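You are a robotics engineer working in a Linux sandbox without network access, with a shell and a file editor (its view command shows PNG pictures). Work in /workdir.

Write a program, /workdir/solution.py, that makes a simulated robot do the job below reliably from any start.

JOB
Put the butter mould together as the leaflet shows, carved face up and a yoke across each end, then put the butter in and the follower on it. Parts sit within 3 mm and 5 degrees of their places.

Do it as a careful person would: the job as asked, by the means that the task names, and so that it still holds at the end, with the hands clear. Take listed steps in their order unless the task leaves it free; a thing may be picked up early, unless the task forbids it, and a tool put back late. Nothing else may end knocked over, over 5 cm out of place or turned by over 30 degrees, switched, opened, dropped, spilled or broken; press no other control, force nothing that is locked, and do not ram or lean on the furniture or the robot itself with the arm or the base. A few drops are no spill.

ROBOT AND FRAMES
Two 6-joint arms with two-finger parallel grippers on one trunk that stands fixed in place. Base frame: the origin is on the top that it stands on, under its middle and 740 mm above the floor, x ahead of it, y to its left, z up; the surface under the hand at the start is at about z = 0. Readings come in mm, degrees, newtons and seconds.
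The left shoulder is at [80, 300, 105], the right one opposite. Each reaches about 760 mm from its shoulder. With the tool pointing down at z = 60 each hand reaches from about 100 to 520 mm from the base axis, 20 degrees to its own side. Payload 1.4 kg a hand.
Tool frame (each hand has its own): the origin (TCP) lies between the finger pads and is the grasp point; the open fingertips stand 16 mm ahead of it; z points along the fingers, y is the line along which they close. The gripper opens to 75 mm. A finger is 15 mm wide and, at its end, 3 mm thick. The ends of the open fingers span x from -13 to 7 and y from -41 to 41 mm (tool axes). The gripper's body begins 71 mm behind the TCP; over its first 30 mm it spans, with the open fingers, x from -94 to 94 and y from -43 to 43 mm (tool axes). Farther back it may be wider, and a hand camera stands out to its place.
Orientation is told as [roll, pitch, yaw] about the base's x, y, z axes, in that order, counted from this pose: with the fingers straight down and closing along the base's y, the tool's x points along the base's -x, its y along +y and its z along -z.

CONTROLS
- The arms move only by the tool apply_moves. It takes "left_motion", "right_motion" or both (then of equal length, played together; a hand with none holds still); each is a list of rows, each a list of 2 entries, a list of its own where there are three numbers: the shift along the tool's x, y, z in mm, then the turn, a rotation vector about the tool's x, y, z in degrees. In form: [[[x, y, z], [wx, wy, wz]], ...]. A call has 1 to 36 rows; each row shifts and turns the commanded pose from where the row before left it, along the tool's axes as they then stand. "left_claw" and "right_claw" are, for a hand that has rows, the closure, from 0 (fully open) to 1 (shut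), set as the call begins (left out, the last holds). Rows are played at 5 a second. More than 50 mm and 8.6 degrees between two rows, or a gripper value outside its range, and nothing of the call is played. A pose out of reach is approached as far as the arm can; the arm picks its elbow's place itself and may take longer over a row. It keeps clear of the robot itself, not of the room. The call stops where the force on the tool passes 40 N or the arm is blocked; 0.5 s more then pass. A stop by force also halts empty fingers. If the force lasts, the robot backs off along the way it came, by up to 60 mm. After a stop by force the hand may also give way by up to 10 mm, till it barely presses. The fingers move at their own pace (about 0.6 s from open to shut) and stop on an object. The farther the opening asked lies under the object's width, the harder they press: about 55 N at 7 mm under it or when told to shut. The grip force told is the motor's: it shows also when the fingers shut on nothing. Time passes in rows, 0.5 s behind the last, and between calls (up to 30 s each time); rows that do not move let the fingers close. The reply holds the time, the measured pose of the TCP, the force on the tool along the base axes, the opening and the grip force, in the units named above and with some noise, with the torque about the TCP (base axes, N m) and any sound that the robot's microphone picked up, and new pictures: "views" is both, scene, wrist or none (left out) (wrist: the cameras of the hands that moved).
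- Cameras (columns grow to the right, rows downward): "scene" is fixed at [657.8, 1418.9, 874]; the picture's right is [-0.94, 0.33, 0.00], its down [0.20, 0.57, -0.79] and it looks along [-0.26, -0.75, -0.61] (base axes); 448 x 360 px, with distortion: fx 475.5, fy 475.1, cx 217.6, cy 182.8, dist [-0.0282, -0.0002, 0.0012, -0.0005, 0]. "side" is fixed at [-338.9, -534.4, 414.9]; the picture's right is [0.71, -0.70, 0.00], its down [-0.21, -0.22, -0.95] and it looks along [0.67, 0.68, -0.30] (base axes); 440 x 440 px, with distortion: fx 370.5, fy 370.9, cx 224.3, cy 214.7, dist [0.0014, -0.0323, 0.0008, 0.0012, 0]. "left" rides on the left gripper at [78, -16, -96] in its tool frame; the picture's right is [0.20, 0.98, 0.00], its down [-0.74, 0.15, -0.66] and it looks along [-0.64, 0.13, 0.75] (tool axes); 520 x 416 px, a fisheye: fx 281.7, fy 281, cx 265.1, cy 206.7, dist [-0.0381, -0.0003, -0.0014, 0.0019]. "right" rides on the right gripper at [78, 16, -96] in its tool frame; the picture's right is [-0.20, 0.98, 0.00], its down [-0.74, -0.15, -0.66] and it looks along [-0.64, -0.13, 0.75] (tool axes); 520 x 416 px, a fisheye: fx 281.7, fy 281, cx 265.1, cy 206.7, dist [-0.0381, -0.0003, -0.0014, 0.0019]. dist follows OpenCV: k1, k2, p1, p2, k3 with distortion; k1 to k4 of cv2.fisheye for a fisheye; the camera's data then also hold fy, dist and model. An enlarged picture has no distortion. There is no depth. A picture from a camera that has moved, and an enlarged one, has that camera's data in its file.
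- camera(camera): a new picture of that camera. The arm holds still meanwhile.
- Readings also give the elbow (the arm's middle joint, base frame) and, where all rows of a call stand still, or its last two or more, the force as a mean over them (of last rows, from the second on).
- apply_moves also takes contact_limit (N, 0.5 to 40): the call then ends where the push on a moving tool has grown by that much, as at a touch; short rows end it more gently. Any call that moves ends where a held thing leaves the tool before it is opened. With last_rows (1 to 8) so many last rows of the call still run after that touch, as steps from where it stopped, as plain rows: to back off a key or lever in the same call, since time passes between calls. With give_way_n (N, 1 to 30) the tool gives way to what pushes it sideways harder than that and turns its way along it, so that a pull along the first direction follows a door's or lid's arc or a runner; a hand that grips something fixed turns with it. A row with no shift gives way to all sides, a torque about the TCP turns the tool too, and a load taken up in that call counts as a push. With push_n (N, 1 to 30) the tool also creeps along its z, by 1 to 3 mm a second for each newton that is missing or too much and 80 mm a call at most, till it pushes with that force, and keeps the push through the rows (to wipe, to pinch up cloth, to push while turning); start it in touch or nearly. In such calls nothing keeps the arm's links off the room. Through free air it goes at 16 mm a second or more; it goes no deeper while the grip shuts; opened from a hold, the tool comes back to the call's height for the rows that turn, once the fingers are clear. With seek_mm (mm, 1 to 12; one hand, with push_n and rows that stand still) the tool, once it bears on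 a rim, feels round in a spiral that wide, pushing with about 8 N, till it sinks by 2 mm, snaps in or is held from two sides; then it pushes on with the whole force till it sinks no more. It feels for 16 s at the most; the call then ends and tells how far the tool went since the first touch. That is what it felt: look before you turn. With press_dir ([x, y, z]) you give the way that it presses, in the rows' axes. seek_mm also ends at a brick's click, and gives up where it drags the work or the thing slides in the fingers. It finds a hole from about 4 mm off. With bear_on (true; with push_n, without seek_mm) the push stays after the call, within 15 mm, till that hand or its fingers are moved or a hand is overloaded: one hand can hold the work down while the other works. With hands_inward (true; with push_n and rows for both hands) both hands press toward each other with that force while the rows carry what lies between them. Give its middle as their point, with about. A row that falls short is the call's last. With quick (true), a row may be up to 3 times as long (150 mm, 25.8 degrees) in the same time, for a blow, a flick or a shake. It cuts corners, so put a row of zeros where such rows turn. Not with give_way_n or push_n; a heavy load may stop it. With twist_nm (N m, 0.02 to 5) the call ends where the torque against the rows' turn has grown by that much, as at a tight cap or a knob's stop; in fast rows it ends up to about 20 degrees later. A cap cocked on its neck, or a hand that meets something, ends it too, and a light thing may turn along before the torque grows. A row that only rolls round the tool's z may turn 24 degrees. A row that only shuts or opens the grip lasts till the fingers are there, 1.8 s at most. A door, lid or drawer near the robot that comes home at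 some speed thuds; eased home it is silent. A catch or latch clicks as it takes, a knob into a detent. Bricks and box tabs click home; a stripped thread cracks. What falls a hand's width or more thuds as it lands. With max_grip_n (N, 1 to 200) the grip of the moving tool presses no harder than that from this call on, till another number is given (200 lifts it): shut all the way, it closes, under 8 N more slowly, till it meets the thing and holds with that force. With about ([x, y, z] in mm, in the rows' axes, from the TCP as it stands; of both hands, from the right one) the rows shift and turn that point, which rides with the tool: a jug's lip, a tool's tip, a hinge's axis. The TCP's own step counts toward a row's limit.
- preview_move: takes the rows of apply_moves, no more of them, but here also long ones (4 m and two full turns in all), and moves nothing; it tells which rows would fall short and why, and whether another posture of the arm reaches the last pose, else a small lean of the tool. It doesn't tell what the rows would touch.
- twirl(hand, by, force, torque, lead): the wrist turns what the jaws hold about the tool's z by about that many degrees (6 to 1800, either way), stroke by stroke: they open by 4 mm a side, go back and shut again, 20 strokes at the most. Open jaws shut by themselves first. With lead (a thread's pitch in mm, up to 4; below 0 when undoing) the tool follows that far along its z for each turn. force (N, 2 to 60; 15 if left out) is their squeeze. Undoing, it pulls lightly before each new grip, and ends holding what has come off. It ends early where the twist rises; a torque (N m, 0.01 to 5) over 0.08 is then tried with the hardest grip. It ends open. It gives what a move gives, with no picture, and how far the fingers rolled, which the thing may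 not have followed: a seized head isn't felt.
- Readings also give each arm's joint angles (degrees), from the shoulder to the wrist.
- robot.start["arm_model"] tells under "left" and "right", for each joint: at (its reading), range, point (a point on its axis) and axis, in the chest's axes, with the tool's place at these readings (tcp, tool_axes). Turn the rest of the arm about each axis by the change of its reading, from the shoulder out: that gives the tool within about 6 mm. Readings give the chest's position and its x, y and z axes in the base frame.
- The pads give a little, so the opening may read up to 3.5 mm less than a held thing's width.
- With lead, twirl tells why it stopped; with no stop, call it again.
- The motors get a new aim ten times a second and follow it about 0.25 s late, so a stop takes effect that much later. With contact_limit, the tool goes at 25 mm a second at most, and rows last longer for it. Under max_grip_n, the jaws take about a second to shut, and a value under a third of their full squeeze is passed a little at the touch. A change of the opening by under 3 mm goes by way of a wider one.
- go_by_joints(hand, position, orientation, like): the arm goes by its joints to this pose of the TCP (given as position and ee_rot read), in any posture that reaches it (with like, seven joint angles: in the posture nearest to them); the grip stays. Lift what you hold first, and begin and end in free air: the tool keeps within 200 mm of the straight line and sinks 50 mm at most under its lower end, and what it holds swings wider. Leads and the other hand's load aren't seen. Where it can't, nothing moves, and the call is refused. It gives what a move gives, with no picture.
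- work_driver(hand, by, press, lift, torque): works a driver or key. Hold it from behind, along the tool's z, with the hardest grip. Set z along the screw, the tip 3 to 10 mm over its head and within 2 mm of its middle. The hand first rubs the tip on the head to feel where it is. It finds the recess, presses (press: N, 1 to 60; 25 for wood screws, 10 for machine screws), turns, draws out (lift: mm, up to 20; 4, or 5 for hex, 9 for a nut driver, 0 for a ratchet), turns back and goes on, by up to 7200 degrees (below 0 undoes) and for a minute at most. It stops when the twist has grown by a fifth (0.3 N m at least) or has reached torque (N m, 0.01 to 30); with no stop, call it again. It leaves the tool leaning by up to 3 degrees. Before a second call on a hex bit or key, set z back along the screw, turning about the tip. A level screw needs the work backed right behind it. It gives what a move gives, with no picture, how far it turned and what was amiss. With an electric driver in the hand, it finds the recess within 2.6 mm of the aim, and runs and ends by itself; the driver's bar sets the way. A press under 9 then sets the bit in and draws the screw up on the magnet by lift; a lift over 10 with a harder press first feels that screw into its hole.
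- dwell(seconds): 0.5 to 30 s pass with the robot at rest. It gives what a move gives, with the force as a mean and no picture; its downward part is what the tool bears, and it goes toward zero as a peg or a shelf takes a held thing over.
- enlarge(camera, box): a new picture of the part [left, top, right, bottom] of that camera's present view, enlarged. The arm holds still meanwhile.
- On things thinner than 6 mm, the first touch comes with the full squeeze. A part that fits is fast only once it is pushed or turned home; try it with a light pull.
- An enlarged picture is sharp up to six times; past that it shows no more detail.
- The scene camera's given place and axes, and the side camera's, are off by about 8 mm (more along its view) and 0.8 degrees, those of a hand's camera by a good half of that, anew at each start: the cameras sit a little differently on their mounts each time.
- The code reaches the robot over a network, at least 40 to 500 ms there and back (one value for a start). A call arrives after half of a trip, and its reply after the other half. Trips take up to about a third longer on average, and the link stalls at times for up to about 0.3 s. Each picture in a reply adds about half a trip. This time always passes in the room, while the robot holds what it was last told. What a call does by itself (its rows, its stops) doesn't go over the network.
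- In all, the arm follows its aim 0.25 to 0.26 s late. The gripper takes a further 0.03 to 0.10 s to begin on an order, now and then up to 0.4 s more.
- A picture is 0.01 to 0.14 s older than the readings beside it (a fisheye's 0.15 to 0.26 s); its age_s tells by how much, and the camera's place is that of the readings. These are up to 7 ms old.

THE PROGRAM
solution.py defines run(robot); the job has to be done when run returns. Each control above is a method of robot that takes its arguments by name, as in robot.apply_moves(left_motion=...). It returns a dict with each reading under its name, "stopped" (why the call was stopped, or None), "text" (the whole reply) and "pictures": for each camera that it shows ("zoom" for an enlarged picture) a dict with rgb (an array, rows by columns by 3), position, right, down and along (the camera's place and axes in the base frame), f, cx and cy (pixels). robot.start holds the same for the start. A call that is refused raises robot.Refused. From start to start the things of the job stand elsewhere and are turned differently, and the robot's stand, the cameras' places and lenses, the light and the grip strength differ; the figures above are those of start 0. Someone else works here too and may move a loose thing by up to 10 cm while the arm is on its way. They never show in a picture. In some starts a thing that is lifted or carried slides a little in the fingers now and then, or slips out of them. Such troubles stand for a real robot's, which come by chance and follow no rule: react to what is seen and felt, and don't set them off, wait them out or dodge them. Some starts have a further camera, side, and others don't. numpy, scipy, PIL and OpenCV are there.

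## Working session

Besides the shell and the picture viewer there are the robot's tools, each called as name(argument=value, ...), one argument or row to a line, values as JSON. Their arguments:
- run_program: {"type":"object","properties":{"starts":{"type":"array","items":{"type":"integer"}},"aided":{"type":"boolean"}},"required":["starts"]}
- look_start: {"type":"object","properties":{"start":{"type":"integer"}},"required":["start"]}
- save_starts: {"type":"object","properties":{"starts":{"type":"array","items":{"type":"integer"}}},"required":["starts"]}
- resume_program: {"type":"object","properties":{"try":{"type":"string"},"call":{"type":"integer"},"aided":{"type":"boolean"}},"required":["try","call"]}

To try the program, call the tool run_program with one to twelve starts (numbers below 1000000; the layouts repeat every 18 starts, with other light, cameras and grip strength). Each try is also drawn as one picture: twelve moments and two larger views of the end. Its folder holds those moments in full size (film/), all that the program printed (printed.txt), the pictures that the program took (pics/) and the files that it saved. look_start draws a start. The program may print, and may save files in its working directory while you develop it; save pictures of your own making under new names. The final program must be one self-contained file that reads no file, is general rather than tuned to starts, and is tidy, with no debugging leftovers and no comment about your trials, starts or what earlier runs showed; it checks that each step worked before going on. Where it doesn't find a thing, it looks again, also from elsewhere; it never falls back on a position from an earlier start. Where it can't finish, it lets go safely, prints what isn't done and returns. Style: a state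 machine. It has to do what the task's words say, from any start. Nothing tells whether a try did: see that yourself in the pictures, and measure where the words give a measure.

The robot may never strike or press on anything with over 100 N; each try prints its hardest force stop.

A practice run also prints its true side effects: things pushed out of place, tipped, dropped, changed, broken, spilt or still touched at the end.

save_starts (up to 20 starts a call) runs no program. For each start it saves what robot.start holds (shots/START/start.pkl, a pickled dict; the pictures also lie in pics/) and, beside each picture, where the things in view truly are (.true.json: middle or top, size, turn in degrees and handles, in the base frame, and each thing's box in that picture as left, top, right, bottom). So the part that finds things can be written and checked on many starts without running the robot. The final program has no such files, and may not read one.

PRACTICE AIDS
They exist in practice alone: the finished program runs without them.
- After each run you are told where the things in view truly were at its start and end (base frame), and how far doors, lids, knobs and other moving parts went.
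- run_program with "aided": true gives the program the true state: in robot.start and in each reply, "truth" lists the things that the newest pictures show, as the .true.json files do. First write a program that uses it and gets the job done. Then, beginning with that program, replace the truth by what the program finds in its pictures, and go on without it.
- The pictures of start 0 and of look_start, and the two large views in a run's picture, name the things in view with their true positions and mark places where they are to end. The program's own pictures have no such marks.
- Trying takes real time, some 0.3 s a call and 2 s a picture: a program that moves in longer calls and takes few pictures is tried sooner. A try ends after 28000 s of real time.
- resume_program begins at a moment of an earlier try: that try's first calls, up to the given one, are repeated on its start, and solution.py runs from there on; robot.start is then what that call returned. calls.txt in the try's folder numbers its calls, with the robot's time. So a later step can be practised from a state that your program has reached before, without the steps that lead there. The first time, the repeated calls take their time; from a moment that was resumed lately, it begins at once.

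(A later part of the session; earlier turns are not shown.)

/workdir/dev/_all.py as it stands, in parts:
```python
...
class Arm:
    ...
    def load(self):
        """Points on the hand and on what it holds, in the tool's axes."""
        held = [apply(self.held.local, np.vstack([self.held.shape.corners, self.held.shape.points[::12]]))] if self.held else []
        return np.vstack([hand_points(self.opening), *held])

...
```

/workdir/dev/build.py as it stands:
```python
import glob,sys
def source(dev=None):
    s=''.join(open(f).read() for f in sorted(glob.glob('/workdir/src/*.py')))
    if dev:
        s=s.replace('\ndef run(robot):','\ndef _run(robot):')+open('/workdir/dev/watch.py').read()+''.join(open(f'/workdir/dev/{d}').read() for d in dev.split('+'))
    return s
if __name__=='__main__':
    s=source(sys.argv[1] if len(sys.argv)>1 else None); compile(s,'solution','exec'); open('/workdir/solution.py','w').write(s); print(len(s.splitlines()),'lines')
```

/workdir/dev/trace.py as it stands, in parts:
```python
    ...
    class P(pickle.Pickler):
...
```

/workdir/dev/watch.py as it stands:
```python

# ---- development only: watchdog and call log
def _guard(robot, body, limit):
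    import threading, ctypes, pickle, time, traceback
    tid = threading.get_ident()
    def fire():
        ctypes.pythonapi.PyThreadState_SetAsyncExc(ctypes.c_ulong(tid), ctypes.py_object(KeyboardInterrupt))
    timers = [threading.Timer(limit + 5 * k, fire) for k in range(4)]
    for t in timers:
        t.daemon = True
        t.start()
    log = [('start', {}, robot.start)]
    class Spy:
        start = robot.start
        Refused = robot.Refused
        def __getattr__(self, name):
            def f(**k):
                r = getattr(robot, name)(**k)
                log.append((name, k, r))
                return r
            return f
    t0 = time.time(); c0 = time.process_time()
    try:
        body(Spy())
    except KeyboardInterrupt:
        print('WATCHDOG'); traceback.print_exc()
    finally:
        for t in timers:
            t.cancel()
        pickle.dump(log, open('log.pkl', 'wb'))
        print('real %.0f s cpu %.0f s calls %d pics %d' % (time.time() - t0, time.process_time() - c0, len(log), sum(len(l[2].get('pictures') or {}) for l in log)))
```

View /tmp/show.png

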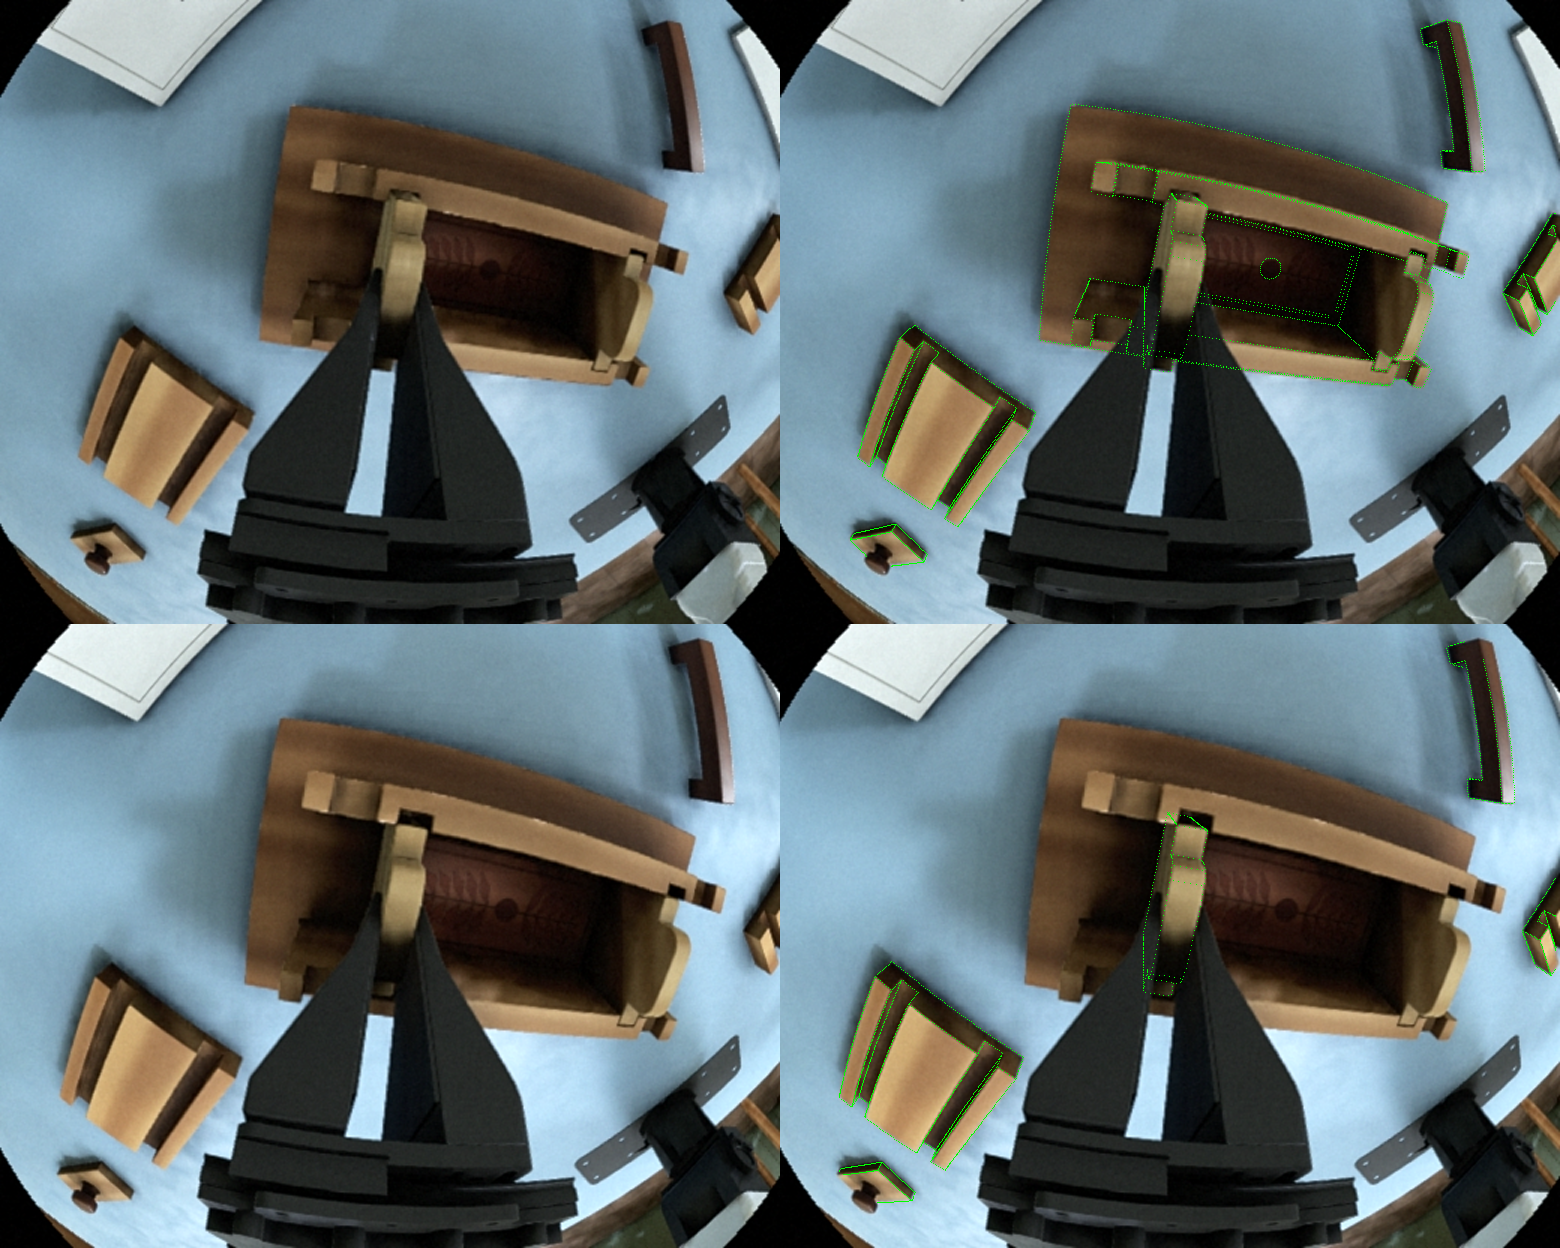

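```bash
cd /workdir; rm -rf /tmp/src_v20; cp -r src /tmp/src_v20; python3 dev/build.py trace.py; cd dev; timeout 550 python3 mock2.py 7 | grep -v "gap\|view ok" | uniq -c | tail -5
```

```text
2496 lines
      6 insert: the end board is not in its seat yet
      2 insert: the follower is not in its seat yet
      1 The mould is together, with the butter and the follower in it.
      1 real 18 s cpu 18 s calls 600 pics 4
      1 7 sim time 1259 pics 123
```

run_program(
  starts=[502,503,504,505,506,507,508,510,512,514,516,518],
)

```text
start 502: the program ran to its end; ended at 667 s after 307 calls; force stops 0; side effects: none; picture: runs/027_start502/film.png
truly, at the start (base frame, mm): mould base middle [315.0, 50.0, 11.0], turned -90.0 degrees; carved print block middle [149.0, 86.0, 10.0], turned -124.0 degrees; side board middle [412.0, 297.0, 42.0], turned -87.0 degrees; end board middle [206.0, -110.0, 44.0], turned -82.0 degrees; dark yoke middle [438.0, -2.0, 16.0], turned -12.0 degrees; side board middle [348.0, 293.0, 42.0], turned 93.0 degrees; end board middle [197.0, -50.0, 44.0], turned -82.0 degrees; dark yoke middle [461.0, 169.0, 16.0], turned 98.0 degrees; block of cold butter middle [396.0, -290.0, 25.0], turned 136.0 degrees; follower with a knob middle [221.0, 459.0, 21.0], turned 35.0 degrees; side board holder middle [380.0, 295.0, 11.0], turned -87.0 degrees; marble slab middle [439.0, -249.0, 5.0], turned -116.0 degrees; end board holder middle [202.0, -80.0, 11.0], turned -82.0 degrees; leaflet middle [673.0, 59.0, 133.0], turned -99.0 degrees; chives jar middle [733.0, -485.0, 55.0], turned -102.0 degrees
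truly, at the end (base frame, mm): mould base middle [314.0, 50.0, 11.0], turned -90.0 degrees; carved print block middle [314.0, 50.0, 25.0], turned -90.0 degrees; side board middle [345.0, 50.0, 45.0], turned -90.0 degrees; end board middle [315.0, -5.0, 58.0], turned -90.0 degrees; dark yoke middle [315.0, -24.0, 72.0], turned -90.0 degrees; side board middle [283.0, 50.0, 45.0], turned 90.0 degrees; end board middle [314.0, 105.0, 58.0], turned -90.0 degrees; dark yoke middle [315.0, 124.0, 72.0], turned 90.0 degrees; block of cold butter middle [316.0, 51.0, 52.0], turned -90.0 degrees; follower with a knob middle [314.0, 49.0, 91.0], turned -90.0 degrees; side board holder middle [380.0, 295.0, 11.0], turned -87.0 degrees
carry: the right arm was stopped: stopped in row 20 (right hand): the held thing left the tool; the commanded pose is now the measured one
carry: the butter has slid in the hand
The mould is together, with the butter and the follower in it.
real 1166 s cpu 95 s calls 308 pics 84

start 503: the program ran to its end; ended at 730 s after 338 calls; force stops 0; side effects: none; picture: runs/027_start503/film.png
truly, at the start (base frame, mm): mould base middle [324.0, 180.0, 11.0], turned -161.0 degrees; carved print block middle [165.0, 417.0, 10.0], turned 153.0 degrees; side board middle [400.0, 423.0, 42.0], turned -92.0 degrees; end board middle [263.0, -43.0, 44.0], turned -64.0 degrees; dark yoke middle [463.0, -134.0, 16.0], turned -8.0 degrees; side board middle [336.0, 425.0, 42.0], turned 88.0 degrees; end board middle [237.0, 11.0, 44.0], turned -64.0 degrees; dark yoke middle [389.0, 40.0, 16.0], turned 111.0 degrees; block of cold butter middle [147.0, -103.0, 18.0], turned -75.0 degrees; follower with a knob middle [220.0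, 556.0, 21.0], turned 99.0 degrees; marble slab middle [315.0, -195.0, 5.0], turned -90.0 degrees; side board holder middle [368.0, 424.0, 11.0], turned -92.0 degrees; end board holder middle [250.0, -16.0, 11.0], turned -64.0 degrees; chives jar middle [733.0, -385.0, 55.0], turned -102.0 degrees; dairy salt jar middle [745.0, -485.0, 55.0], turned -82.0 degrees; leaflet middle [647.0, 78.0, 133.0], turned -79.0 degrees
truly, at the end (base frame, mm): mould base middle [323.0, 181.0, 11.0], turned -162.0 degrees; carved print block middle [323.0, 181.0, 25.0], turned -162.0 degrees; side board middle [333.0, 152.0, 45.0], turned -162.0 degrees; end board middle [375.0, 199.0, 58.0], turned -161.0 degrees; dark yoke middle [253.0, 157.0, 72.0], turned 18.0 degrees; side board middle [313.0, 210.0, 45.0], turned 18.0 degrees; end board middle [271.0, 164.0, 58.0], turned -161.0 degrees; dark yoke middle [394.0, 204.0, 72.0], turned 19.0 degrees; block of cold butter middle [325.0, 180.0, 52.0], turned -162.0 degrees; follower with a knob middle [323.0, 181.0, 91.0], turned 19.0 degrees; side board holder middle [369.0, 424.0, 11.0], turned -92.0 degrees; marble slab middle [315.0, -195.0, 5.0], turned -90.0 degrees
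insert: the butter is not in its seat yet
carry: the left arm was stopped: stopped in row 7 (left hand): the held thing left the tool; the commanded pose is now the measured one
The mould is together, with the butter and the follower in it.
real 1309 s cpu 99 s calls 339 pics 94

start 504: the program ran to its end; ended at 654 s after 320 calls; force stops 0; side effects: none; picture: runs/027_start504/film.png
truly, at the start (base frame, mm): mould base middle [360.0, 342.0, 11.0], turned 41.0 degrees; carved print block middle [60.0, 544.0, 10.0], turned -54.0 degrees; side board middle [429.0, 602.0, 42.0], turned -77.0 degrees; end board middle [195.0, 97.0, 44.0], turned -78.0 degrees; dark yoke middle [472.0, 84.0, 16.0], turned 28.0 degrees; side board middle [367.0, 588.0, 42.0], turned 103.0 degrees; end board middle [182.0, 156.0, 44.0], turned -78.0 degrees; dark yoke middle [371.0, 162.0, 16.0], turned 62.0 degrees; block of cold butter middle [154.0, -6.0, 18.0], turned -11.0 degrees; follower with a knob middle [350.0, 807.0, 21.0], turned 77.0 degrees; leaflet middle [670.0, 227.0, 133.0], turned -84.0 degrees; end board holder middle [189.0, 126.0, 11.0], turned -78.0 degrees; side board holder middle [398.0, 595.0, 11.0], turned -77.0 degrees; marble slab middle [315.0, 5.0, 5.0], turned -90.0 degrees; dairy salt jar middle [745.0, -285.0, 55.0], turned -82.0 degrees; chives jar middle [733.0, -185.0, 55.0], turned -102.0 degrees
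truly, at the end (base frame, mm): mould base middle [364.0, 341.0, 11.0], turned 41.0 degrees; carved print block middle [364.0, 341.0, 25.0], turned -139.0 degrees; side board middle [385.0, 319.0, 45.0], turned -139.0 degrees; end board middle [323.0, 306.0, 58.0], turned -139.0 degrees; dark yoke middle [420.0, 391.0, 72.0], turned 41.0 degrees; side board middle [344.0, 366.0, 45.0], turned 41.0 degrees; end board middle [406.0, 378.0, 58.0], turned -139.0 degrees; dark yoke middle [309.0, 294.0, 72.0], turned 41.0 degrees; block of cold butter middle [367.0, 342.0, 52.0], turned 41.0 degrees; follower with a knob middle [364.0, 344.0, 91.0], turned 41.0 degrees; side board holder middle [398.0, 595.0, 11.0], turned -77.0 degrees
carry: the end board has slid in the hand
insert: the yoke is not in its seat yet
The mould is together, with the butter and the follower in it.
real 1184 s cpu 85 s calls 321 pics 90

start 505: the program ran to its end; ended at 769 s after 318 calls; force stops 0; side effects: none; picture: runs/027_start505/film.png
truly, at the start (base frame, mm): mould base middle [401.0, 169.0, 11.0], turned -40.0 degrees; carved print block middle [250.0, 466.0, 10.0], turned 16.0 degrees; side board middle [486.0, 426.0, 42.0], turned -68.0 degrees; end board middle [291.0, -55.0, 44.0], turned -130.0 degrees; dark yoke middle [422.0, -204.0, 16.0], turned -157.0 degrees; side board middle [427.0, 402.0, 42.0], turned 112.0 degrees; end board middle [329.0, -9.0, 44.0], turned -130.0 degrees; dark yoke middle [445.0, -62.0, 16.0], turned 105.0 degrees; block of cold butter middle [143.0, -172.0, 18.0], turned 20.0 degrees; follower with a knob middle [187.0, 242.0, 21.0], turned 6.0 degrees; side board holder middle [456.0, 414.0, 11.0],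 turned -68.0 degrees; marble slab middle [315.0, -195.0, 5.0], turned -90.0 degrees; end board holder middle [310.0, -32.0, 11.0], turned -130.0 degrees; leaflet middle [688.0, 138.0, 133.0], turned -86.0 degrees; chives jar middle [733.0, -385.0, 55.0], turned -102.0 degrees; dairy salt jar middle [745.0, -485.0, 55.0], turned -82.0 degrees
truly, at the end (base frame, mm): mould base middle [401.0, 166.0, 11.0], turned -40.0 degrees; carved print block middle [401.0, 167.0, 25.0], turned -40.0 degrees; side board middle [380.0, 143.0, 45.0], turned 140.0 degrees; end board middle [442.0, 131.0, 58.0], turned -40.0 degrees; dark yoke middle [457.0, 119.0, 72.0], turned -40.0 degrees; side board middle [420.0, 190.0, 45.0], turned -40.0 degrees; end board middle [358.0, 202.0, 58.0], turned -40.0 degrees; dark yoke middle [344.0, 214.0, 72.0], turned 140.0 degrees; block of cold butter middle [402.0, 166.0, 52.0], turned 140.0 degrees; follower with a knob middle [400.0, 165.0, 91.0], turned -40.0 degrees; side board holder middle [457.0, 414.0, 11.0], turned -68.0 degrees
carry: the yoke has slid in the hand
carry: the yoke has slid in the hand
carry: the yoke is not in the hand as it should be
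The mould is together, with the butter and the follower in it.
real 1347 s cpu 88 s calls 319 pics 92

start 506: the program ran to its end; ended at 612 s after 312 calls; force stops 0; side effects: none; picture: runs/027_start506/film.png
truly, at the start (base frame, mm): mould base middle [318.0, 41.0, 11.0], turned 107.0 degrees; carved print block middle [178.0, 243.0, 10.0], turned -14.0 degrees; side board middle [439.0, 311.0, 42.0], turned -65.0 degrees; end board middle [232.0, -195.0, 44.0], turned -102.0 degrees; dark yoke middle [354.0, -155.0, 16.0], turned 6.0 degrees; side board middle [381.0, 284.0, 42.0], turned 115.0 degrees; end board middle [244.0, -136.0, 44.0], turned -102.0 degrees; dark yoke middle [451.0, 133.0, 16.0], turned 178.0 degrees; block of cold butter middle [452.0, -158.0, 18.0], turned 10.0 degrees; follower with a knob middle [396.0, 496.0, 21.0], turned 11.0 degrees; side board holder middle [410.0, 297.0, 11.0], turned -65.0 degrees; marble slab middle [315.0, -295.0, 5.0], turned -90.0 degrees; end board holder middle [238.0, -166.0, 11.0], turned -102.0 degrees; leaflet middle [658.0, 10.0, 133.0], turned -87.0 degrees; chives jar middle [733.0, -485.0, 55.0], turned -102.0 degrees
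truly, at the end (base frame, mm): mould base middle [318.0, 41.0, 11.0], turned 107.0 degrees; carved print block middle [318.0, 40.0, 25.0], turned -73.0 degrees; side board middle [348.0, 50.0, 45.0], turned -73.0 degrees; end board middle [334.0, -12.0, 58.0], turned -73.0 degrees; dark yoke middle [340.0, -30.0, 72.0], turned -73.0 degrees; side board middle [288.0, 32.0, 45.0], turned 107.0 degrees; end board middle [301.0, 93.0, 58.0], turned -73.0 degrees; dark yoke middle [296.0, 112.0, 72.0], turned -73.0 degrees; block of cold butter middle [318.0, 41.0, 52.0], turned 108.0 degrees; follower with a knob middle [318.0, 40.0, 91.0], turned -73.0 degrees; marble slab middle [315.0, -295.0, 5.0], turned -90.0 degrees; side board holder middle [410.0, 297.0, 11.0], turned -65.0 degrees
carry: the side board has slid in the hand
insert: the yoke is not in its seat yet
The mould is together, with the butter and the follower in it.
real 1129 s cpu 81 s calls 313 pics 86

start 507: the program ran to its end; ended at 614 s after 295 calls; force stops 0; side effects: none; picture: runs/027_start507/film.png
truly, at the start (base frame, mm): mould base middle [181.0, 517.0, 11.0], turned 71.0 degrees; carved print block middle [418.0, 327.0, 10.0], turned -31.0 degrees; side board middle [412.0, 567.0, 42.0], turned -70.0 degrees; end board middle [378.0, 181.0, 44.0], turned -72.0 degrees; dark yoke middle [180.0, 221.0, 16.0], turned 165.0 degrees; side board middle [352.0, 545.0, 42.0], turned 110.0 degrees; end board middle [359.0, 238.0, 44.0], turned -72.0 degrees; dark yoke middle [403.0, 400.0, 16.0], turned 93.0 degrees; block of cold butter middle [393.0, -49.0, 23.0], turned 91.0 degrees; follower with a knob middle [450.0, 753.0, 21.0], turned -42.0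 degrees; side board holder middle [382.0, 556.0, 11.0], turned -70.0 degrees; marble slab middle [414.0, 34.0, 5.0], turned -86.0 degrees; dairy salt jar middle [745.0, -285.0, 55.0], turned -82.0 degrees; chives jar middle [733.0, -185.0, 55.0], turned -102.0 degrees; end board holder middle [369.0, 209.0, 11.0], turned -72.0 degrees
truly, at the end (base frame, mm): mould base middle [178.0, 516.0, 11.0], turned 72.0 degrees; carved print block middle [178.0, 516.0, 25.0], turned 72.0 degrees; side board middle [148.0, 525.0, 45.0], turned 72.0 degrees; end board middle [195.0, 568.0, 58.0], turned -108.0 degrees; dark yoke middle [201.0, 585.0, 72.0], turned 72.0 degrees; side board middle [207.0, 506.0, 45.0], turned -108.0 degrees; end board middle [161.0, 463.0, 58.0], turned -108.0 degrees; dark yoke middle [155.0, 445.0, 72.0], turned 72.0 degrees; block of cold butter middle [178.0, 514.0, 52.0], turned -108.0 degrees; follower with a knob middle [178.0, 516.0, 91.0], turned -108.0 degrees; side board holder middle [383.0, 556.0, 11.0], turned -70.0 degrees
insert: the end board did not go in
The mould is together, with the butter and the follower in it.
real 1146 s cpu 80 s calls 296 pics 82

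start 508: the program ran to its end; ended at 762 s after 349 calls; force stops 0; side effects: none; picture: runs/027_start508/film.png
truly, at the start (base frame, mm): mould base middle [250.0, 319.0, 11.0], turned 119.0 degrees; carved print block middle [279.0, 751.0, 10.0], turned -35.0 degrees; side board middle [439.0, 551.0, 42.0], turned -104.0 degrees; end board middle [281.0, 40.0, 44.0], turned -75.0 degrees; dark yoke middle [379.0, 23.0, 16.0], turned 45.0 degrees; side board middle [377.0, 567.0, 42.0], turned 76.0 degrees; end board middle [266.0, 98.0, 44.0], turned -75.0 degrees; dark yoke middle [453.0, 212.0, 16.0], turned -82.0 degrees; block of cold butter middle [198.0, -92.0, 28.0], turned -124.0 degrees; follower with a knob middle [30.0, 452.0, 21.0], turned -137.0 degrees; leaflet middle [630.0, 263.0, 133.0], turned -87.0 degrees; end board holder middle [273.0, 69.0, 11.0], turned -75.0 degrees; side board holder middle [408.0, 559.0, 11.0], turned -104.0 degrees; chives jar middle [683.0, -235.0, 55.0], turned -102.0 degrees; dairy salt jar middle [695.0, -335.0, 55.0], turned -82.0 degrees; marble slab middle [179.0, -52.0, 5.0], turned -94.0 degrees
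truly, at the end (base frame, mm): mould base middle [255.0, 319.0, 11.0], turned 118.0 degrees; carved print block middle [255.0, 319.0, 25.0], turned 118.0 degrees; side board middle [227.0, 305.0, 45.0], turned 118.0 degrees; end board middle [228.0, 367.0, 58.0], turned -62.0 degrees; dark yoke middle [219.0, 385.0, 72.0], turned 118.0 degrees; side board middle [282.0, 334.0, 45.0], turned -62.0 degrees; end board middle [280.0, 271.0, 58.0], turned -62.0 degrees; dark yoke middle [289.0, 254.0, 72.0], turned -62.0 degrees; block of cold butter middle [254.0, 318.0, 52.0], turned -62.0 degrees; follower with a knob middle [253.0, 319.0, 91.0], turned 118.0 degrees; side board holder middle [408.0, 559.0, 11.0], turned -104.0 degrees
insert: the yoke is not in its seat yet
The mould is together, with the butter and the follower in it.
real 1334 s cpu 83 s calls 350 pics 88

start 510: the program ran to its end; ended at 698 s after 329 calls; force stops 0; side effects: none; picture: runs/027_start510/film.png
truly, at the start (base frame, mm): mould base middle [263.0, 137.0, 11.0], turned 75.0 degrees; carved print block middle [300.0, 341.0, 10.0], turned -122.0 degrees; side board middle [492.0, 395.0, 42.0], turned -102.0 degrees; end board middle [275.0, -93.0, 44.0], turned -99.0 degrees; dark yoke middle [426.0, -67.0, 16.0], turned 90.0 degrees; side board middle [430.0, 408.0, 42.0], turned 78.0 degrees; end board middle [285.0, -33.0, 44.0], turned -99.0 degrees; dark yoke middle [463.0, 151.0, 16.0], turned -159.0 degrees; block of cold butter middle [158.0, -91.0, 18.0], turned -169.0 degrees; follower with a knob middle [133.0, 478.0, 21.0], turned -80.0 degrees; side board holder middle [461.0, 401.0, 11.0], turned -102.0 degrees; marble slab middle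 [315.0, -195.0, 5.0], turned -90.0 degrees; end board holder middle [280.0, -63.0, 11.0], turned -99.0 degrees; leaflet middle [650.0, 106.0, 133.0], turned -91.0 degrees; chives jar middle [733.0, -385.0, 55.0], turned -102.0 degrees; dairy salt jar middle [745.0, -485.0, 55.0], turned -82.0 degrees
truly, at the end (base frame, mm): mould base middle [262.0, 136.0, 11.0], turned 75.0 degrees; carved print block middle [263.0, 136.0, 25.0], turned -105.0 degrees; side board middle [232.0, 143.0, 45.0], turned 75.0 degrees; end board middle [247.0, 82.0, 58.0], turned -105.0 degrees; dark yoke middle [243.0, 64.0, 72.0], turned 75.0 degrees; side board middle [292.0, 127.0, 45.0], turned -105.0 degrees; end board middle [275.0, 188.0, 58.0], turned -105.0 degrees; dark yoke middle [281.0, 207.0, 72.0], turned -105.0 degrees; block of cold butter middle [263.0, 134.0, 52.0], turned -105.0 degrees; follower with a knob middle [261.0, 136.0, 91.0], turned 75.0 degrees; side board holder middle [465.0, 401.0, 11.0], turned -103.0 degrees
carry: the left arm was stopped: stopped in row 7 (left hand): the held thing left the tool; the commanded pose is now the measured one
inspect: the side board does not sit in its place
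The mould is together, with the butter and the follower in it.
real 1214 s cpu 104 s calls 330 pics 96

start 512: the program ran to its end; ended at 553 s after 284 calls; force stops 0; side effects: none; picture: runs/027_start512/film.png
truly, at the start (base frame, mm): mould base middle [282.0, 4.0, 11.0], turned -74.0 degrees; carved print block middle [156.0, 183.0, 10.0], turned -179.0 degrees; side board middle [372.0, 260.0, 42.0], turned -90.0 degrees; end board middle [257.0, -244.0, 44.0], turned -77.0 degrees; dark yoke middle [446.0, -188.0, 16.0], turned -16.0 degrees; side board middle [308.0, 260.0, 42.0], turned 90.0 degrees; end board middle [243.0, -185.0, 44.0], turned -77.0 degrees; dark yoke middle [435.0, -28.0, 16.0], turned 26.0 degrees; block of cold butter middle [379.0, -265.0, 18.0], turned 84.0 degrees; follower with a knob middle [463.0, 229.0, 21.0], turned 12.0 degrees; side board holder middle [340.0, 260.0, 11.0], turned -90.0 degrees; marble slab middle [265.0, -345.0, 5.0], turned -90.0 degrees; end board holder middle [250.0, -215.0, 11.0], turned -77.0 degrees; leaflet middle [599.0, -36.0, 133.0], turned -91.0 degrees; chives jar middle [683.0, -535.0, 55.0], turned -102.0 degrees
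truly, at the end (base frame, mm): mould base middle [283.0, 3.0, 11.0], turned -74.0 degrees; carved print block middle [283.0, 3.0, 25.0], turned 106.0 degrees; side board middle [313.0, 12.0, 45.0], turned -74.0 degrees; end board middle [298.0, -49.0, 58.0], turned -74.0 degrees; dark yoke middle [304.0, -68.0, 72.0], turned -74.0 degrees; side board middle [253.0, -5.0, 45.0], turned 106.0 degrees; end board middle [267.0, 56.0, 58.0], turned -74.0 degrees; dark yoke middle [262.0, 75.0, 72.0], turned 106.0 degrees; block of cold butter middle [282.0, 4.0, 52.0], turned -74.0 degrees; follower with a knob middle [282.0, 2.0, 91.0], turned -74.0 degrees; marble slab middle [265.0, -345.0, 5.0], turned -90.0 degrees; side board holder middle [341.0, 260.0, 11.0], turned -90.0 degrees; end board holder middle [250.0, -215.0, 11.0], turned -77.0 degrees
The mould is together, with the butter and the follower in it.
real 1014 s cpu 79 s calls 285 pics 81

start 514: the program ran to its end; ended at 769 s after 379 calls; force stops 0; side effects: none; picture: runs/027_start514/film.png
truly, at the start (base frame, mm): mould base middle [298.0, 138.0, 11.0], turned -90.0 degrees; carved print block middle [263.0, 332.0, 10.0], turned -9.0 degrees; side board middle [447.0, 356.0, 42.0], turned -96.0 degrees; end board middle [265.0, -87.0, 44.0], turned -84.0 degrees; dark yoke middle [478.0, -125.0, 16.0], turned 48.0 degrees; side board middle [383.0, 363.0, 42.0], turned 84.0 degrees; end board middle [259.0, -27.0, 44.0], turned -84.0 degrees; dark yoke middle [448.0, 5.0, 16.0], turned 95.0 degrees; block of cold butter middle [208.0, -254.0, 18.0], turned 117.0 degrees; follower with a knob middle [328.0, 608.0, 21.0], turned 154.0 degrees; side board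 holder middle [415.0, 360.0, 11.0], turned -96.0 degrees; marble slab middle [315.0, -195.0, 5.0], turned -90.0 degrees; end board holder middle [262.0, -57.0, 11.0], turned -84.0 degrees; leaflet middle [655.0, 80.0, 133.0], turned -90.0 degrees; chives jar middle [733.0, -385.0, 55.0], turned -102.0 degrees; dairy salt jar middle [745.0, -485.0, 55.0], turned -82.0 degrees
truly, at the end (base frame, mm): mould base middle [296.0, 136.0, 11.0], turned -90.0 degrees; carved print block middle [296.0, 136.0, 25.0], turned -90.0 degrees; side board middle [327.0, 137.0, 45.0], turned -90.0 degrees; end board middle [295.0, 82.0, 58.0], turned -90.0 degrees; dark yoke middle [296.0, 63.0, 72.0], turned 90.0 degrees; side board middle [265.0, 137.0, 45.0], turned 90.0 degrees; end board middle [296.0, 192.0, 58.0], turned -90.0 degrees; dark yoke middle [296.0, 211.0, 72.0], turned 90.0 degrees; block of cold butter middle [297.0, 137.0, 52.0], turned -90.0 degrees; follower with a knob middle [295.0, 136.0, 91.0], turned 90.0 degrees; side board holder middle [416.0, 359.0, 11.0], turned -96.0 degrees
carry: the side board has slid in the hand
insert: the end board did not go in
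insert: the end board did not go in
insert: the butter is not in its seat yet
The mould is together, with the butter and the follower in it.
real 1402 s cpu 94 s calls 380 pics 92

start 516: the program ran to its end; ended at 629 s after 309 calls; force stops 0; side effects: none; picture: runs/027_start516/film.png
truly, at the start (base frame, mm): mould base middle [392.0, 58.0, 11.0], turned -4.0 degrees; carved print block middle [274.0, 210.0, 10.0], turned -106.0 degrees; side board middle [467.0, 291.0, 42.0], turned -63.0 degrees; end board middle [209.0, -152.0, 44.0], turned -82.0 degrees; dark yoke middle [412.0, -206.0, 16.0], turned -11.0 degrees; side board middle [410.0, 262.0, 42.0], turned 117.0 degrees; end board middle [200.0, -92.0, 44.0], turned -82.0 degrees; dark yoke middle [453.0, -86.0, 16.0], turned -162.0 degrees; block of cold butter middle [349.0, -211.0, 18.0], turned -97.0 degrees; follower with a knob middle [200.0, 371.0, 21.0], turned -7.0 degrees; side board holder middle [439.0, 276.0, 11.0], turned -63.0 degrees; marble slab middle [315.0, -345.0, 5.0], turned -90.0 degrees; end board holder middle [204.0, -122.0, 11.0], turned -82.0 degrees; leaflet middle [670.0, 29.0, 133.0], turned -87.0 degrees
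truly, at the end (base frame, mm): mould base middle [393.0, 60.0, 11.0], turned -4.0 degrees; carved print block middle [393.0, 59.0, 25.0], turned 176.0 degrees; side board middle [395.0, 91.0, 45.0], turned -4.0 degrees; end board middle [338.0, 63.0, 58.0], turned -4.0 degrees; dark yoke middle [467.0, 54.0, 72.0], turned -4.0 degrees; side board middle [391.0, 28.0, 45.0], turned 176.0 degrees; end board middle [449.0, 56.0, 58.0], turned 176.0 degrees; dark yoke middle [319.0, 64.0, 72.0], turned 176.0 degrees; block of cold butter middle [395.0, 60.0, 52.0], turned 176.0 degrees; follower with a knob middle [395.0, 60.0, 91.0], turned -4.0 degrees; marble slab middle [315.0, -345.0, 5.0], turned -90.0 degrees; side board holder middle [439.0, 277.0, 11.0], turned -64.0 degrees
insert: the end board has slid in the hand
insert: the yoke has slid in the hand
carry: the follower has slid in the hand
The mould is together, with the butter and the follower in it.
real 1143 s cpu 83 s calls 310 pics 81

start 518: the program ran to its end; ended at 623 s after 279 calls; force stops 0; side effects: none; picture: runs/027_start518/film.png
truly, at the start (base frame, mm): mould base middle [302.0, 39.0, 11.0], turned -89.0 degrees; carved print block middle [216.0, 217.0, 10.0], turned 28.0 degrees; side board middle [384.0, 266.0, 42.0], turned -98.0 degrees; end board middle [300.0, -193.0, 44.0], turned -75.0 degrees; dark yoke middle [395.0, -26.0, 16.0], turned 3.0 degrees; side board middle [321.0, 275.0, 42.0], turned 82.0 degrees; end board middle [284.0, -135.0, 44.0], turned -75.0 degrees; dark yoke middle [453.0, -139.0, 16.0], turned 160.0 degrees; block of cold butter middle [367.0, -374.0, 25.0], turned -96.0 degrees; follower with a knob middle [233.0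, 426.0, 21.0], turned -161.0 degrees; side board holder middle [353.0, 271.0, 11.0], turned -98.0 degrees; marble slab middle [304.0, -315.0, 5.0], turned -124.0 degrees; end board holder middle [292.0, -164.0, 11.0], turned -75.0 degrees; leaflet middle [676.0, -24.0, 133.0], turned -81.0 degrees; chives jar middle [733.0, -485.0, 55.0], turned -102.0 degrees
truly, at the end (base frame, mm): mould base middle [301.0, 53.0, 11.0], turned -90.0 degrees; carved print block middle [300.0, 53.0, 25.0], turned -90.0 degrees; side board middle [269.0, 52.0, 45.0], turned 90.0 degrees; end board middle [301.0, -3.0, 58.0], turned -90.0 degrees; dark yoke middle [300.0, 127.0, 72.0], turned 90.0 degrees; side board middle [332.0, 53.0, 45.0], turned -90.0 degrees; end board middle [300.0, 107.0, 58.0], turned -90.0 degrees; dark yoke middle [301.0, -22.0, 72.0], turned 90.0 degrees; block of cold butter middle [302.0, 54.0, 52.0], turned -90.0 degrees; follower with a knob middle [299.0, 51.0, 91.0], turned 90.0 degrees; marble slab middle [304.0, -315.0, 5.0], turned -124.0 degrees; side board holder middle [353.0, 271.0, 11.0], turned -98.0 degrees
The mould is together, with the butter and the follower in it.
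real 1102 s cpu 70 s calls 280 pics 77
```

```bash
cd /workdir; ls runs/027_start504 runs/027_start504/film | head -40; ls runs/027_start504/pics | tail -4; python3 - <<'E'
import pickle
log=pickle.load(open('runs/026_start414/log.pkl','rb'))
for e in log[::-1]:
    t=e[2].get('truth') if isinstance(e[2],dict) else None
    if t: print(t[:2] if isinstance(t,list) else str(t)[:900]); break
E
```

```text
runs/027_start504:
calls.txt
dump.pkl
film
film.png
log.pkl
pics
printed.txt
solution.py
trace.txt

runs/027_start504/film:
00_0s.png
01_38s.png
02_66s.png
03_98s.png
04_124s.png
05_162s.png
06_206s.png
07_256s.png
08_326s.png
09_427s.png
10_533s.png
11_654s.png
363_left.json
363_left.png
364_left.json
364_left.png
[{'name': 'mould base', 'centre': [362.0, 337.0, 11.0], 'size': [230.0, 130.0, 22.0], 'yaw': 44.0, 'tilt': 0, 'foot_top_z': [0.0, 22.0]}, {'name': 'carved print block', 'centre': [362.0, 337.0, 25.0], 'size': [98.0, 49.0, 19.0], 'yaw': -136.0, 'tilt': 0, 'foot_top_z': [15.0, 34.0]}]
```

View /workdir/runs/027_start504/film.png

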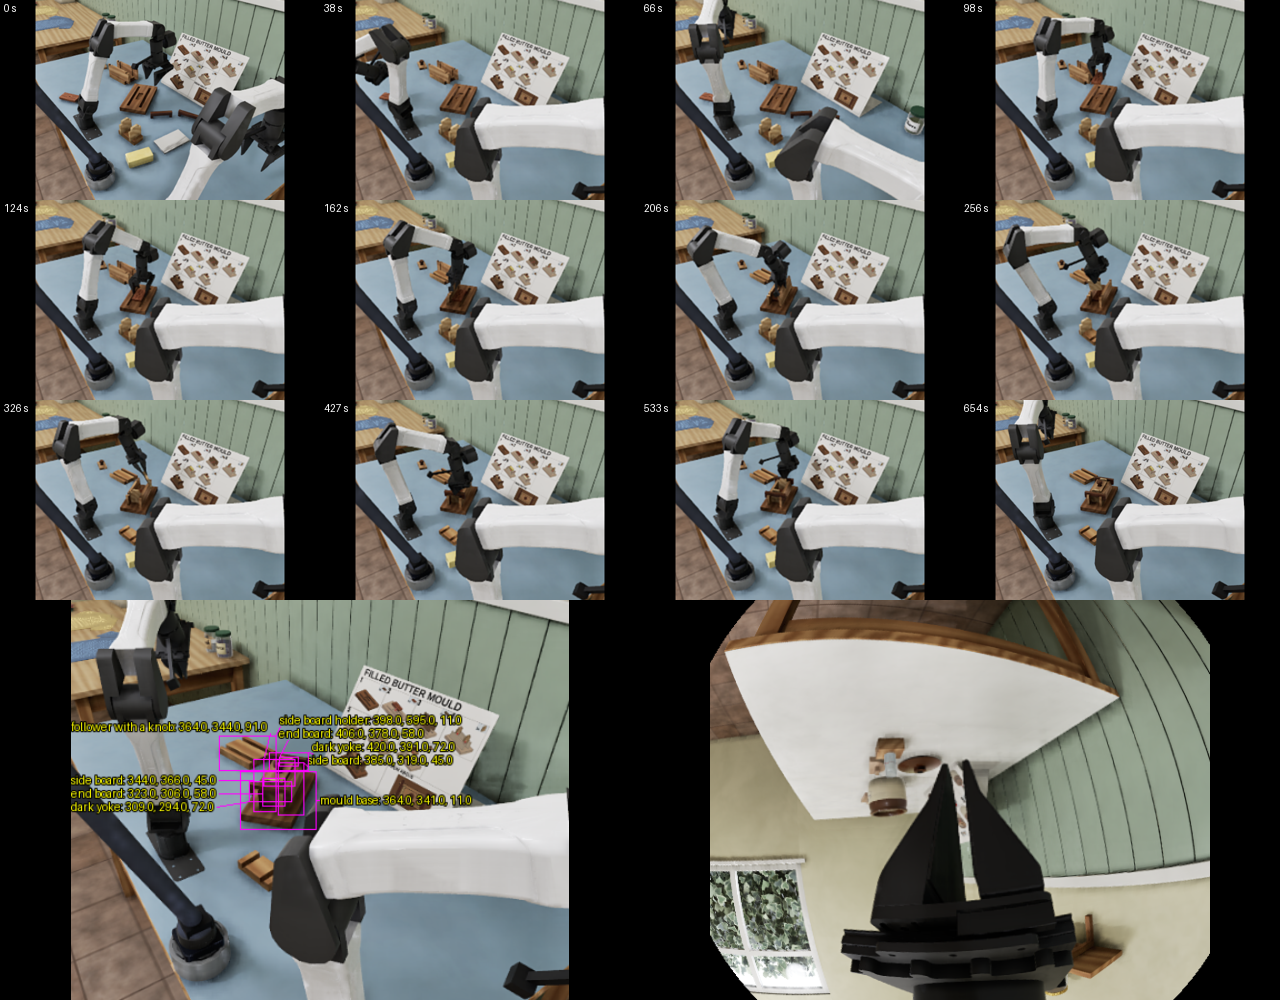

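```bash
mkdir -p /tmp/m; cat > /tmp/m/off.py <<'E'
import numpy as np,sys
# order: base(x y yaw) print side end yoke side end yoke butter follower
N='print side end yoke side end yoke butter foll'.split(); S={'print':(0,0),'side':(0,31),'end':(55.1,0),'yoke':(74.2,0),'butter':(0,0),'foll':(0,0)}
for l in open(sys.argv[1]):
    v=list(map(float,l.split())); s=int(v[0]); b=np.array(v[1:3]); P=np.array(v[4:]).reshape(-1,2)
    d=P[3]-P[6]; a=np.arctan2(d[1],d[0]); a0=np.radians(v[3]); da=(a-a0+np.pi/2)%np.pi-np.pi/2; a=a0+np.clip(da,-.0087,.0087)
    R=np.array([[np.cos(a),-np.sin(a)],[np.sin(a),np.cos(a)]]); L=(P-b)@R
    E=np.array([p-np.sign(p)*S[n] for n,p in zip(N,L)])
    print(s,' '.join('%s %.1f'%(n[:2],np.linalg.norm(e)) for n,e in zip(N,E)),'| butter',E[7].round(1),'foll',E[8].round(1),'box',E[1:7].mean(0).round(1))
E
cat > /tmp/m/027.txt <<'E'
502 314 50 -90 314 50 345 50 315 -5 315 -24 283 50 314 105 315 124 316 51 314 49
503 323 181 -162 323 181 333 152 375 199 253 157 313 210 271 164 394 204 325 180 323 181
504 364 341 41 364 341 385 319 323 306 420 391 344 366 406 378 309 294 367 342 364 344
505 401 166 -40 401 167 380 143 442 131 457 119 420 190 358 202 344 214 402 166 400 165
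506 318 41 107 318 40 348 50 334 -12 340 -30 288 32 301 93 296 112 318 41 318 40
507 178 516 72 178 516 148 525 195 568 201 585 207 506 161 463 155 445 178 514 178 516
508 255 319 118 255 319 227 305 228 367 219 385 282 334 280 271 289 254 254 318 253 319
510 262 136 75 263 136 232 143 247 82 243 64 292 127 275 188 281 207 263 134 261 136
512 283 3 -74 283 3 313 12 298 -49 304 -68 253 -5 267 56 262 75 282 4 282 2
514 296 136 -90 296 136 327 137 295 82 296 63 265 137 296 192 296 211 297 137 295 136
516 393 60 -4 393 59 395 91 338 63 467 54 391 28 449 56 319 64 395 60 395 60
518 301 53 -90 300 53 269 52 301 -3 300 127 332 53 300 107 301 -22 302 54 299 51
E
python3 /tmp/m/off.py /tmp/m/027.txt; cd /workdir; grep -h "sits butter\|sits follower" runs/027_start5{04,18,02,03}/trace.txt | cut -c1-110
```

```text
502 pr 0.0 si 0.0 en 1.0 yo 1.0 si 0.0 en 0.1 yo 1.0 bu 2.2 fo 1.0 | butter [-1.  2.] foll [ 1. -0.] box [0.  0.5]
503 pr 0.0 si 0.5 en 0.6 yo 0.7 si 0.5 en 0.5 yo 0.8 bu 2.2 fo 0.0 | butter [-1.6  1.6] foll [0. 0.] box [-0.2  0.1]
504 pr 0.0 si 1.5 en 1.3 yo 1.2 si 1.7 en 0.9 yo 2.0 bu 3.2 fo 3.0 | butter [ 2.9 -1.2] foll [2.  2.3] box [1.3 0.7]
505 pr 1.0 si 1.3 en 1.3 yo 1.1 si 1.0 en 1.0 yo 0.3 bu 1.0 fo 1.4 | butter [0.8 0.6] foll [-0.1 -1.4] box [-1.  -0.2]
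506 pr 1.0 si 0.4 en 0.5 yo 0.1 si 0.4 en 0.9 yo 0.1 bu 0.0 fo 1.0 | butter [0. 0.] foll [-1.   0.3] box [-0.1  0.2]
507 pr 0.0 si 0.9 en 0.4 yo 1.5 si 0.6 en 0.7 yo 0.5 bu 2.0 fo 0.0 | butter [-1.9 -0.6] foll [0. 0.] box [-0.7 -0. ]
508 pr 0.0 si 0.9 en 1.2 yo 1.2 si 0.5 en 1.1 yo 1.1 bu 1.4 fo 2.0 | butter [-0.4  1.4] foll [0.9 1.8] box [0.7 0.6]
510 pr 1.0 si 1.0 en 1.1 yo 0.3 si 1.0 en 1.7 yo 0.7 bu 2.2 fo 1.0 | butter [-1.7 -1.5] foll [-0.3  1. ] box [-0.9  0.1]
512 pr 0.0 si 0.4 en 1.0 yo 0.2 si 0.8 en 0.5 yo 0.8 bu 1.4 fo 1.4 | butter [-1.2 -0.7] foll [ 0.7 -1.2] box [-0.5 -0. ]
514 pr 0.0 si 1.0 en 1.5 yo 1.2 si 1.0 en 0.9 yo 0.8 bu 1.4 fo 1.0 | butter [-1.  1.] foll [-0. -1.] box [-1.  -0.2]
516 pr 1.0 si 0.1 en 0.7 yo 1.0 si 1.1 en 1.1 yo 1.0 bu 2.0 fo 2.0 | butter [2.  0.1] foll [2.  0.1] box [ 0.2 -0.7]
518 pr 1.0 si 1.3 en 1.0 yo 0.5 si 0.2 en 1.3 yo 0.9 bu 1.4 fo 2.8 | butter [-1.  1.] foll [ 2. -2.] box [ 0.7 -0.5]
[294 598s] sits butter [ 1.4 -2.3  1.7 -0.2 -0.8 -0.2] m3.8 True
[319 648s] sits follower [-1.5 -2.2  0.5 -0.8  0.6 -0. ] m3.0 True
[249 554s] sits butter [ 1.  -2.2  1.  -1.1 -0.3 -0. ] m3.0 True
[278 616s] sits follower [-1.8  1.5 -0.1  0.7  0.4 -0.3] m2.7 True
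[242 500s] sits butter [-146.2  -61.2  -35.5    0.1   -0.   -61.1] m215.2 False
[279 604s] sits butter [-0.6  0.5 -1.3 -0.7  0.2 -0.8] m2.1 True
[306 661s] sits follower [-2.   0.   0.4  1.3 -0.3  0.1] m2.4 True
[300 628s] sits butter [ 1.2 -0.2 -2.  -0.8  0.8 -0. ] m3.5 True
[311 660s] sits follower [ 25.7 396.3 -71.    0.   -0.   80. ] m470.2 False
[337 724s] sits follower [ 0.4  0.3  0.2 -0.5 -0.4  0.4] m1.2 True
```

```bash
cd /workdir; for s in 504 506 508; do echo "--- $s"; grep -B7 "yoke is not in its seat yet" runs/027_start$s/trace.txt | cut -c1-150; grep -A12 "yoke is not in its seat yet" runs/027_start$s/trace.txt | grep EXAMINED; done; for s in 503 514; do echo "--- $s"; grep -B22 -A12 "butter is not in its seat yet" runs/027_start$s/trace.txt | grep "want\|track butter\|EXAMINED"| cut -c1-125 | sed -n '1,8p;$p'; done
```

```text
--- 504
[236 479s]    glide want [-1.8  8.3  4. ] got [0.9 1.7 3.6] [ 1.3 -0.5  0.6] F [-0.1 -2.9 -1.8]
[237 480s]    glide want [-1.8  7.3  2. ] got [0.9 1.3 3.1] [ 1.4 -0.5  0.5] F [-0.4 -0.1  1.6]
[238 481s]    glide want [-1.2  2.9 -2.5] got [0.3 0.2 0.4] [ 0.2 -0.4  0.3] F [-0.6  0.8  7.6]
[239 482s]    glide want [0.3 0.2 0.4] got [0.8 0.6 0.6] [ 0.2 -0.4  0.4] F [ 1.1 -0.8  3.3]
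[239 482s]   track base True s1.3 q0.80 [-0.1 -1.1 -0.8  0.2  0.1 -0.4] q0.78 [-0.3 -1.  -0.8  0.3  0.2 -0.3]
[239 482s]   track yoke True s4.1 q0.92 [-1.6  0.2  0.6 -0.2  4.5  0.4]
[239 482s]   HELDFIT yoke m5.7 [-1.7 -0.8  1.3  0.1  4.2  1.2]
[239 482s] !! Setback the yoke is not in its seat yet
[242 497s]   EXAMINED True change [-0.1  0.1  0.3  0.4 -0.4 -0. ] dist 287 facing -0.96
--- 506
[202 384s]    glide want [ 1.2 -0.6  3.1] got [2.8 0.1 4.2] [-0.4 -0.2 -0.7] F [-1.5 -1.3  4. ]
[203 385s]    glide want [0. 0. 1.] got [2.6 1.  3.7] [ 0.2 -0.3 -0.2] F [-0.1 -0.7  3.9]
[204 386s]    glide want [-1.1 -0.3 -2.5] got [5.  0.9 2.4] [ 0.1 -1.3  0.1] F [-0.4  0.2 13.4]
[205 387s]    glide want [5.  0.9 2.4] got [5.8 0.5 2.9] [ 0.3 -1.4 -0. ] F [-0.6  0.2  7.8]
[205 387s]   track base True s4.2 q0.62 [ 1.7 -0.3 -2.9 -1.7 -0.7 -0.3] q0.60 [ 1.  -0.4 -4.2 -1.4 -0.3 -0.3]
[205 387s]   track yoke True s3.0 q0.60 [-0.5  0.5 -0.1  1.6 -1.7  1. ]
[205 387s]   HELDFIT yoke m8.2 [-6.  -0.6  4.3 -0.2  1.1  0.8]
[205 387s] !! Setback the yoke is not in its seat yet
[208 400s]   EXAMINED True change [ 0.1 -0.  -1.9 -0.1 -7.3 -0. ] dist 346 facing -1.00
--- 508
[207 479s]    glide want [ 0.1 -0.7 -2.5] got [0.9 2.5 2.6] [-1.4  0.2  0. ] F [-4.2 -1.4 19.4]
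[208 485s]    glide want [ 1.4 -1.9  0.1] got [2.9 3.  3.4] [-1.5 -0.  -0.5] F [-2.7  0.6 13.3]
[209 486s]    glide want [ 0.  -0.  -2.5] got [-0.7  3.9  2.1] [-1.4 -0.1 -0.1] F [-2.9 -1.2 22.3]
[210 487s]    glide want [-0.7  3.9  2.1] got [-1.   4.   2.7] [-1.4  0.1 -0.1] F [ 0.6 -1.1  9.5]
[210 487s]   track base True s0.6 q0.83 [ 0.9 -0.2  0.4 -0.1 -0.1  0.1]
[210 487s]   track yoke True s2.7 q0.81 [-0.8 -0.6  3.8  0.3 -0.8 -0.5]
[210 487s]   HELDFIT yoke m6.5 [ 0.9 -3.7  4.  -1.3 -1.  -0.4]
[210 487s] !! Setback the yoke is not in its seat yet
[213 500s]   EXAMINED True change [ 1.7  0.  -3.3 -0.   0.9  0.1] dist 250 facing -0.84
--- 503
[236 475s]   track butter True s1.2 q0.67 [-0.5  0.1  0.4  0.3  0.2 -0.1] q0.75 [-0.6 -0.2  0.9  1.   1.  -0.8]
[237 479s]    settle want [-3.  -1.5 68. ] got [-6.6 -6.9 67. ] [ 4.6  8.7 -0.4] F [ 0.6  1.5 -2.8]
[238 481s]    glide want [-3.  -1.5 51. ] got [-5.3 -1.7 48.3] [4.  8.2 0.1] F [-1.9 -3.5 -0.4]
[239 482s]    glide want [ 3.2 -1.5 51. ] got [-1.2 -2.4 50.4] [ 4.3  8.7 -0.1] F [-2.3 -1.7 -1. ]
[240 484s]    glide want [ 5.2 -1.  51. ] got [-0.5 -2.6 51.1] [ 4.4  9.  -0.5] F [-2.7 -1.1 -0.8]
[241 485s]    glide want [ 6.8 -0.7 51. ] got [ 0.5 -2.8 52.1] [ 4.5  9.4 -0.8] F [-2.8 -2.1 -0.5]
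[242 487s]    glide want [ 7.6 -0.5 51. ] got [ 1.3 -4.6 54.5] [ 5.3  1.3 -0.4] F [ 1.  2. -2.]
[243 489s]    glide want [ 6.5  1.6 40.5] got [ 1.2 -1.1 41.3] [ 4.9  1.  -0.8] F [-2.6 -2.5 -0.8]
[257 522s]   track butter True s2.6 q0.64 [ 3.4 -0.8 -1.5 -1.5 -0.4  1.2]
--- 514
[289 562s]   track butter True s6.4 q0.57 [ 0.4 -0.5 -0.3 -0.6  0.4 -0.1] q0.67 [ 2.1 -1.5  0.9 -2.  -4.3 -0.9]
[290 567s]    settle want [-3.  -1.5 68. ] got [-1.2 -3.  68.8] [ 3.9  7.7 -0.5] F [ 2.3  2.  -2.3]
[291 568s]    glide want [-3.  -1.5 51. ] got [-1.9 -0.8 49.2] [ 3.7  7.8 -0.3] F [-2.4 -1.4  0.8]
[292 570s]    glide want [ 0.5 -2.  51. ] got [-0.4 -2.  48.8] [ 3.8  7.9 -0.2] F [-2.1 -1.3 -0.1]
[293 571s]    glide want [ 1.9 -1.6 51. ] got [ 1.1 -1.3 48.9] [ 3.7  7.8 -0.2] F [-2.8 -1.9  0.7]
[294 574s]    glide want [ 1.9 -1.6 51. ] got [ 3.8 -2.8 50.4] [ 4.4 -0.1  0.2] F [ 3.1  1.2 -2.5]
[295 575s]    glide want [-1.3 -0.7 40.5] got [ 0.  -2.5 39.5] [ 4.4 -0.3  0.3] F [-0.5 -1.2  0.2]
[296 576s]    glide want [-1.3  1.3 40.5] got [-2.  -1.6 38.3] [4.5 0.1 0.2] F [-2.9 -2.6  1.2]
[312 614s]   track butter True s1.7 q0.97 [ 1.8  1.  -0.7  1.6 -0.2  0.4]
```

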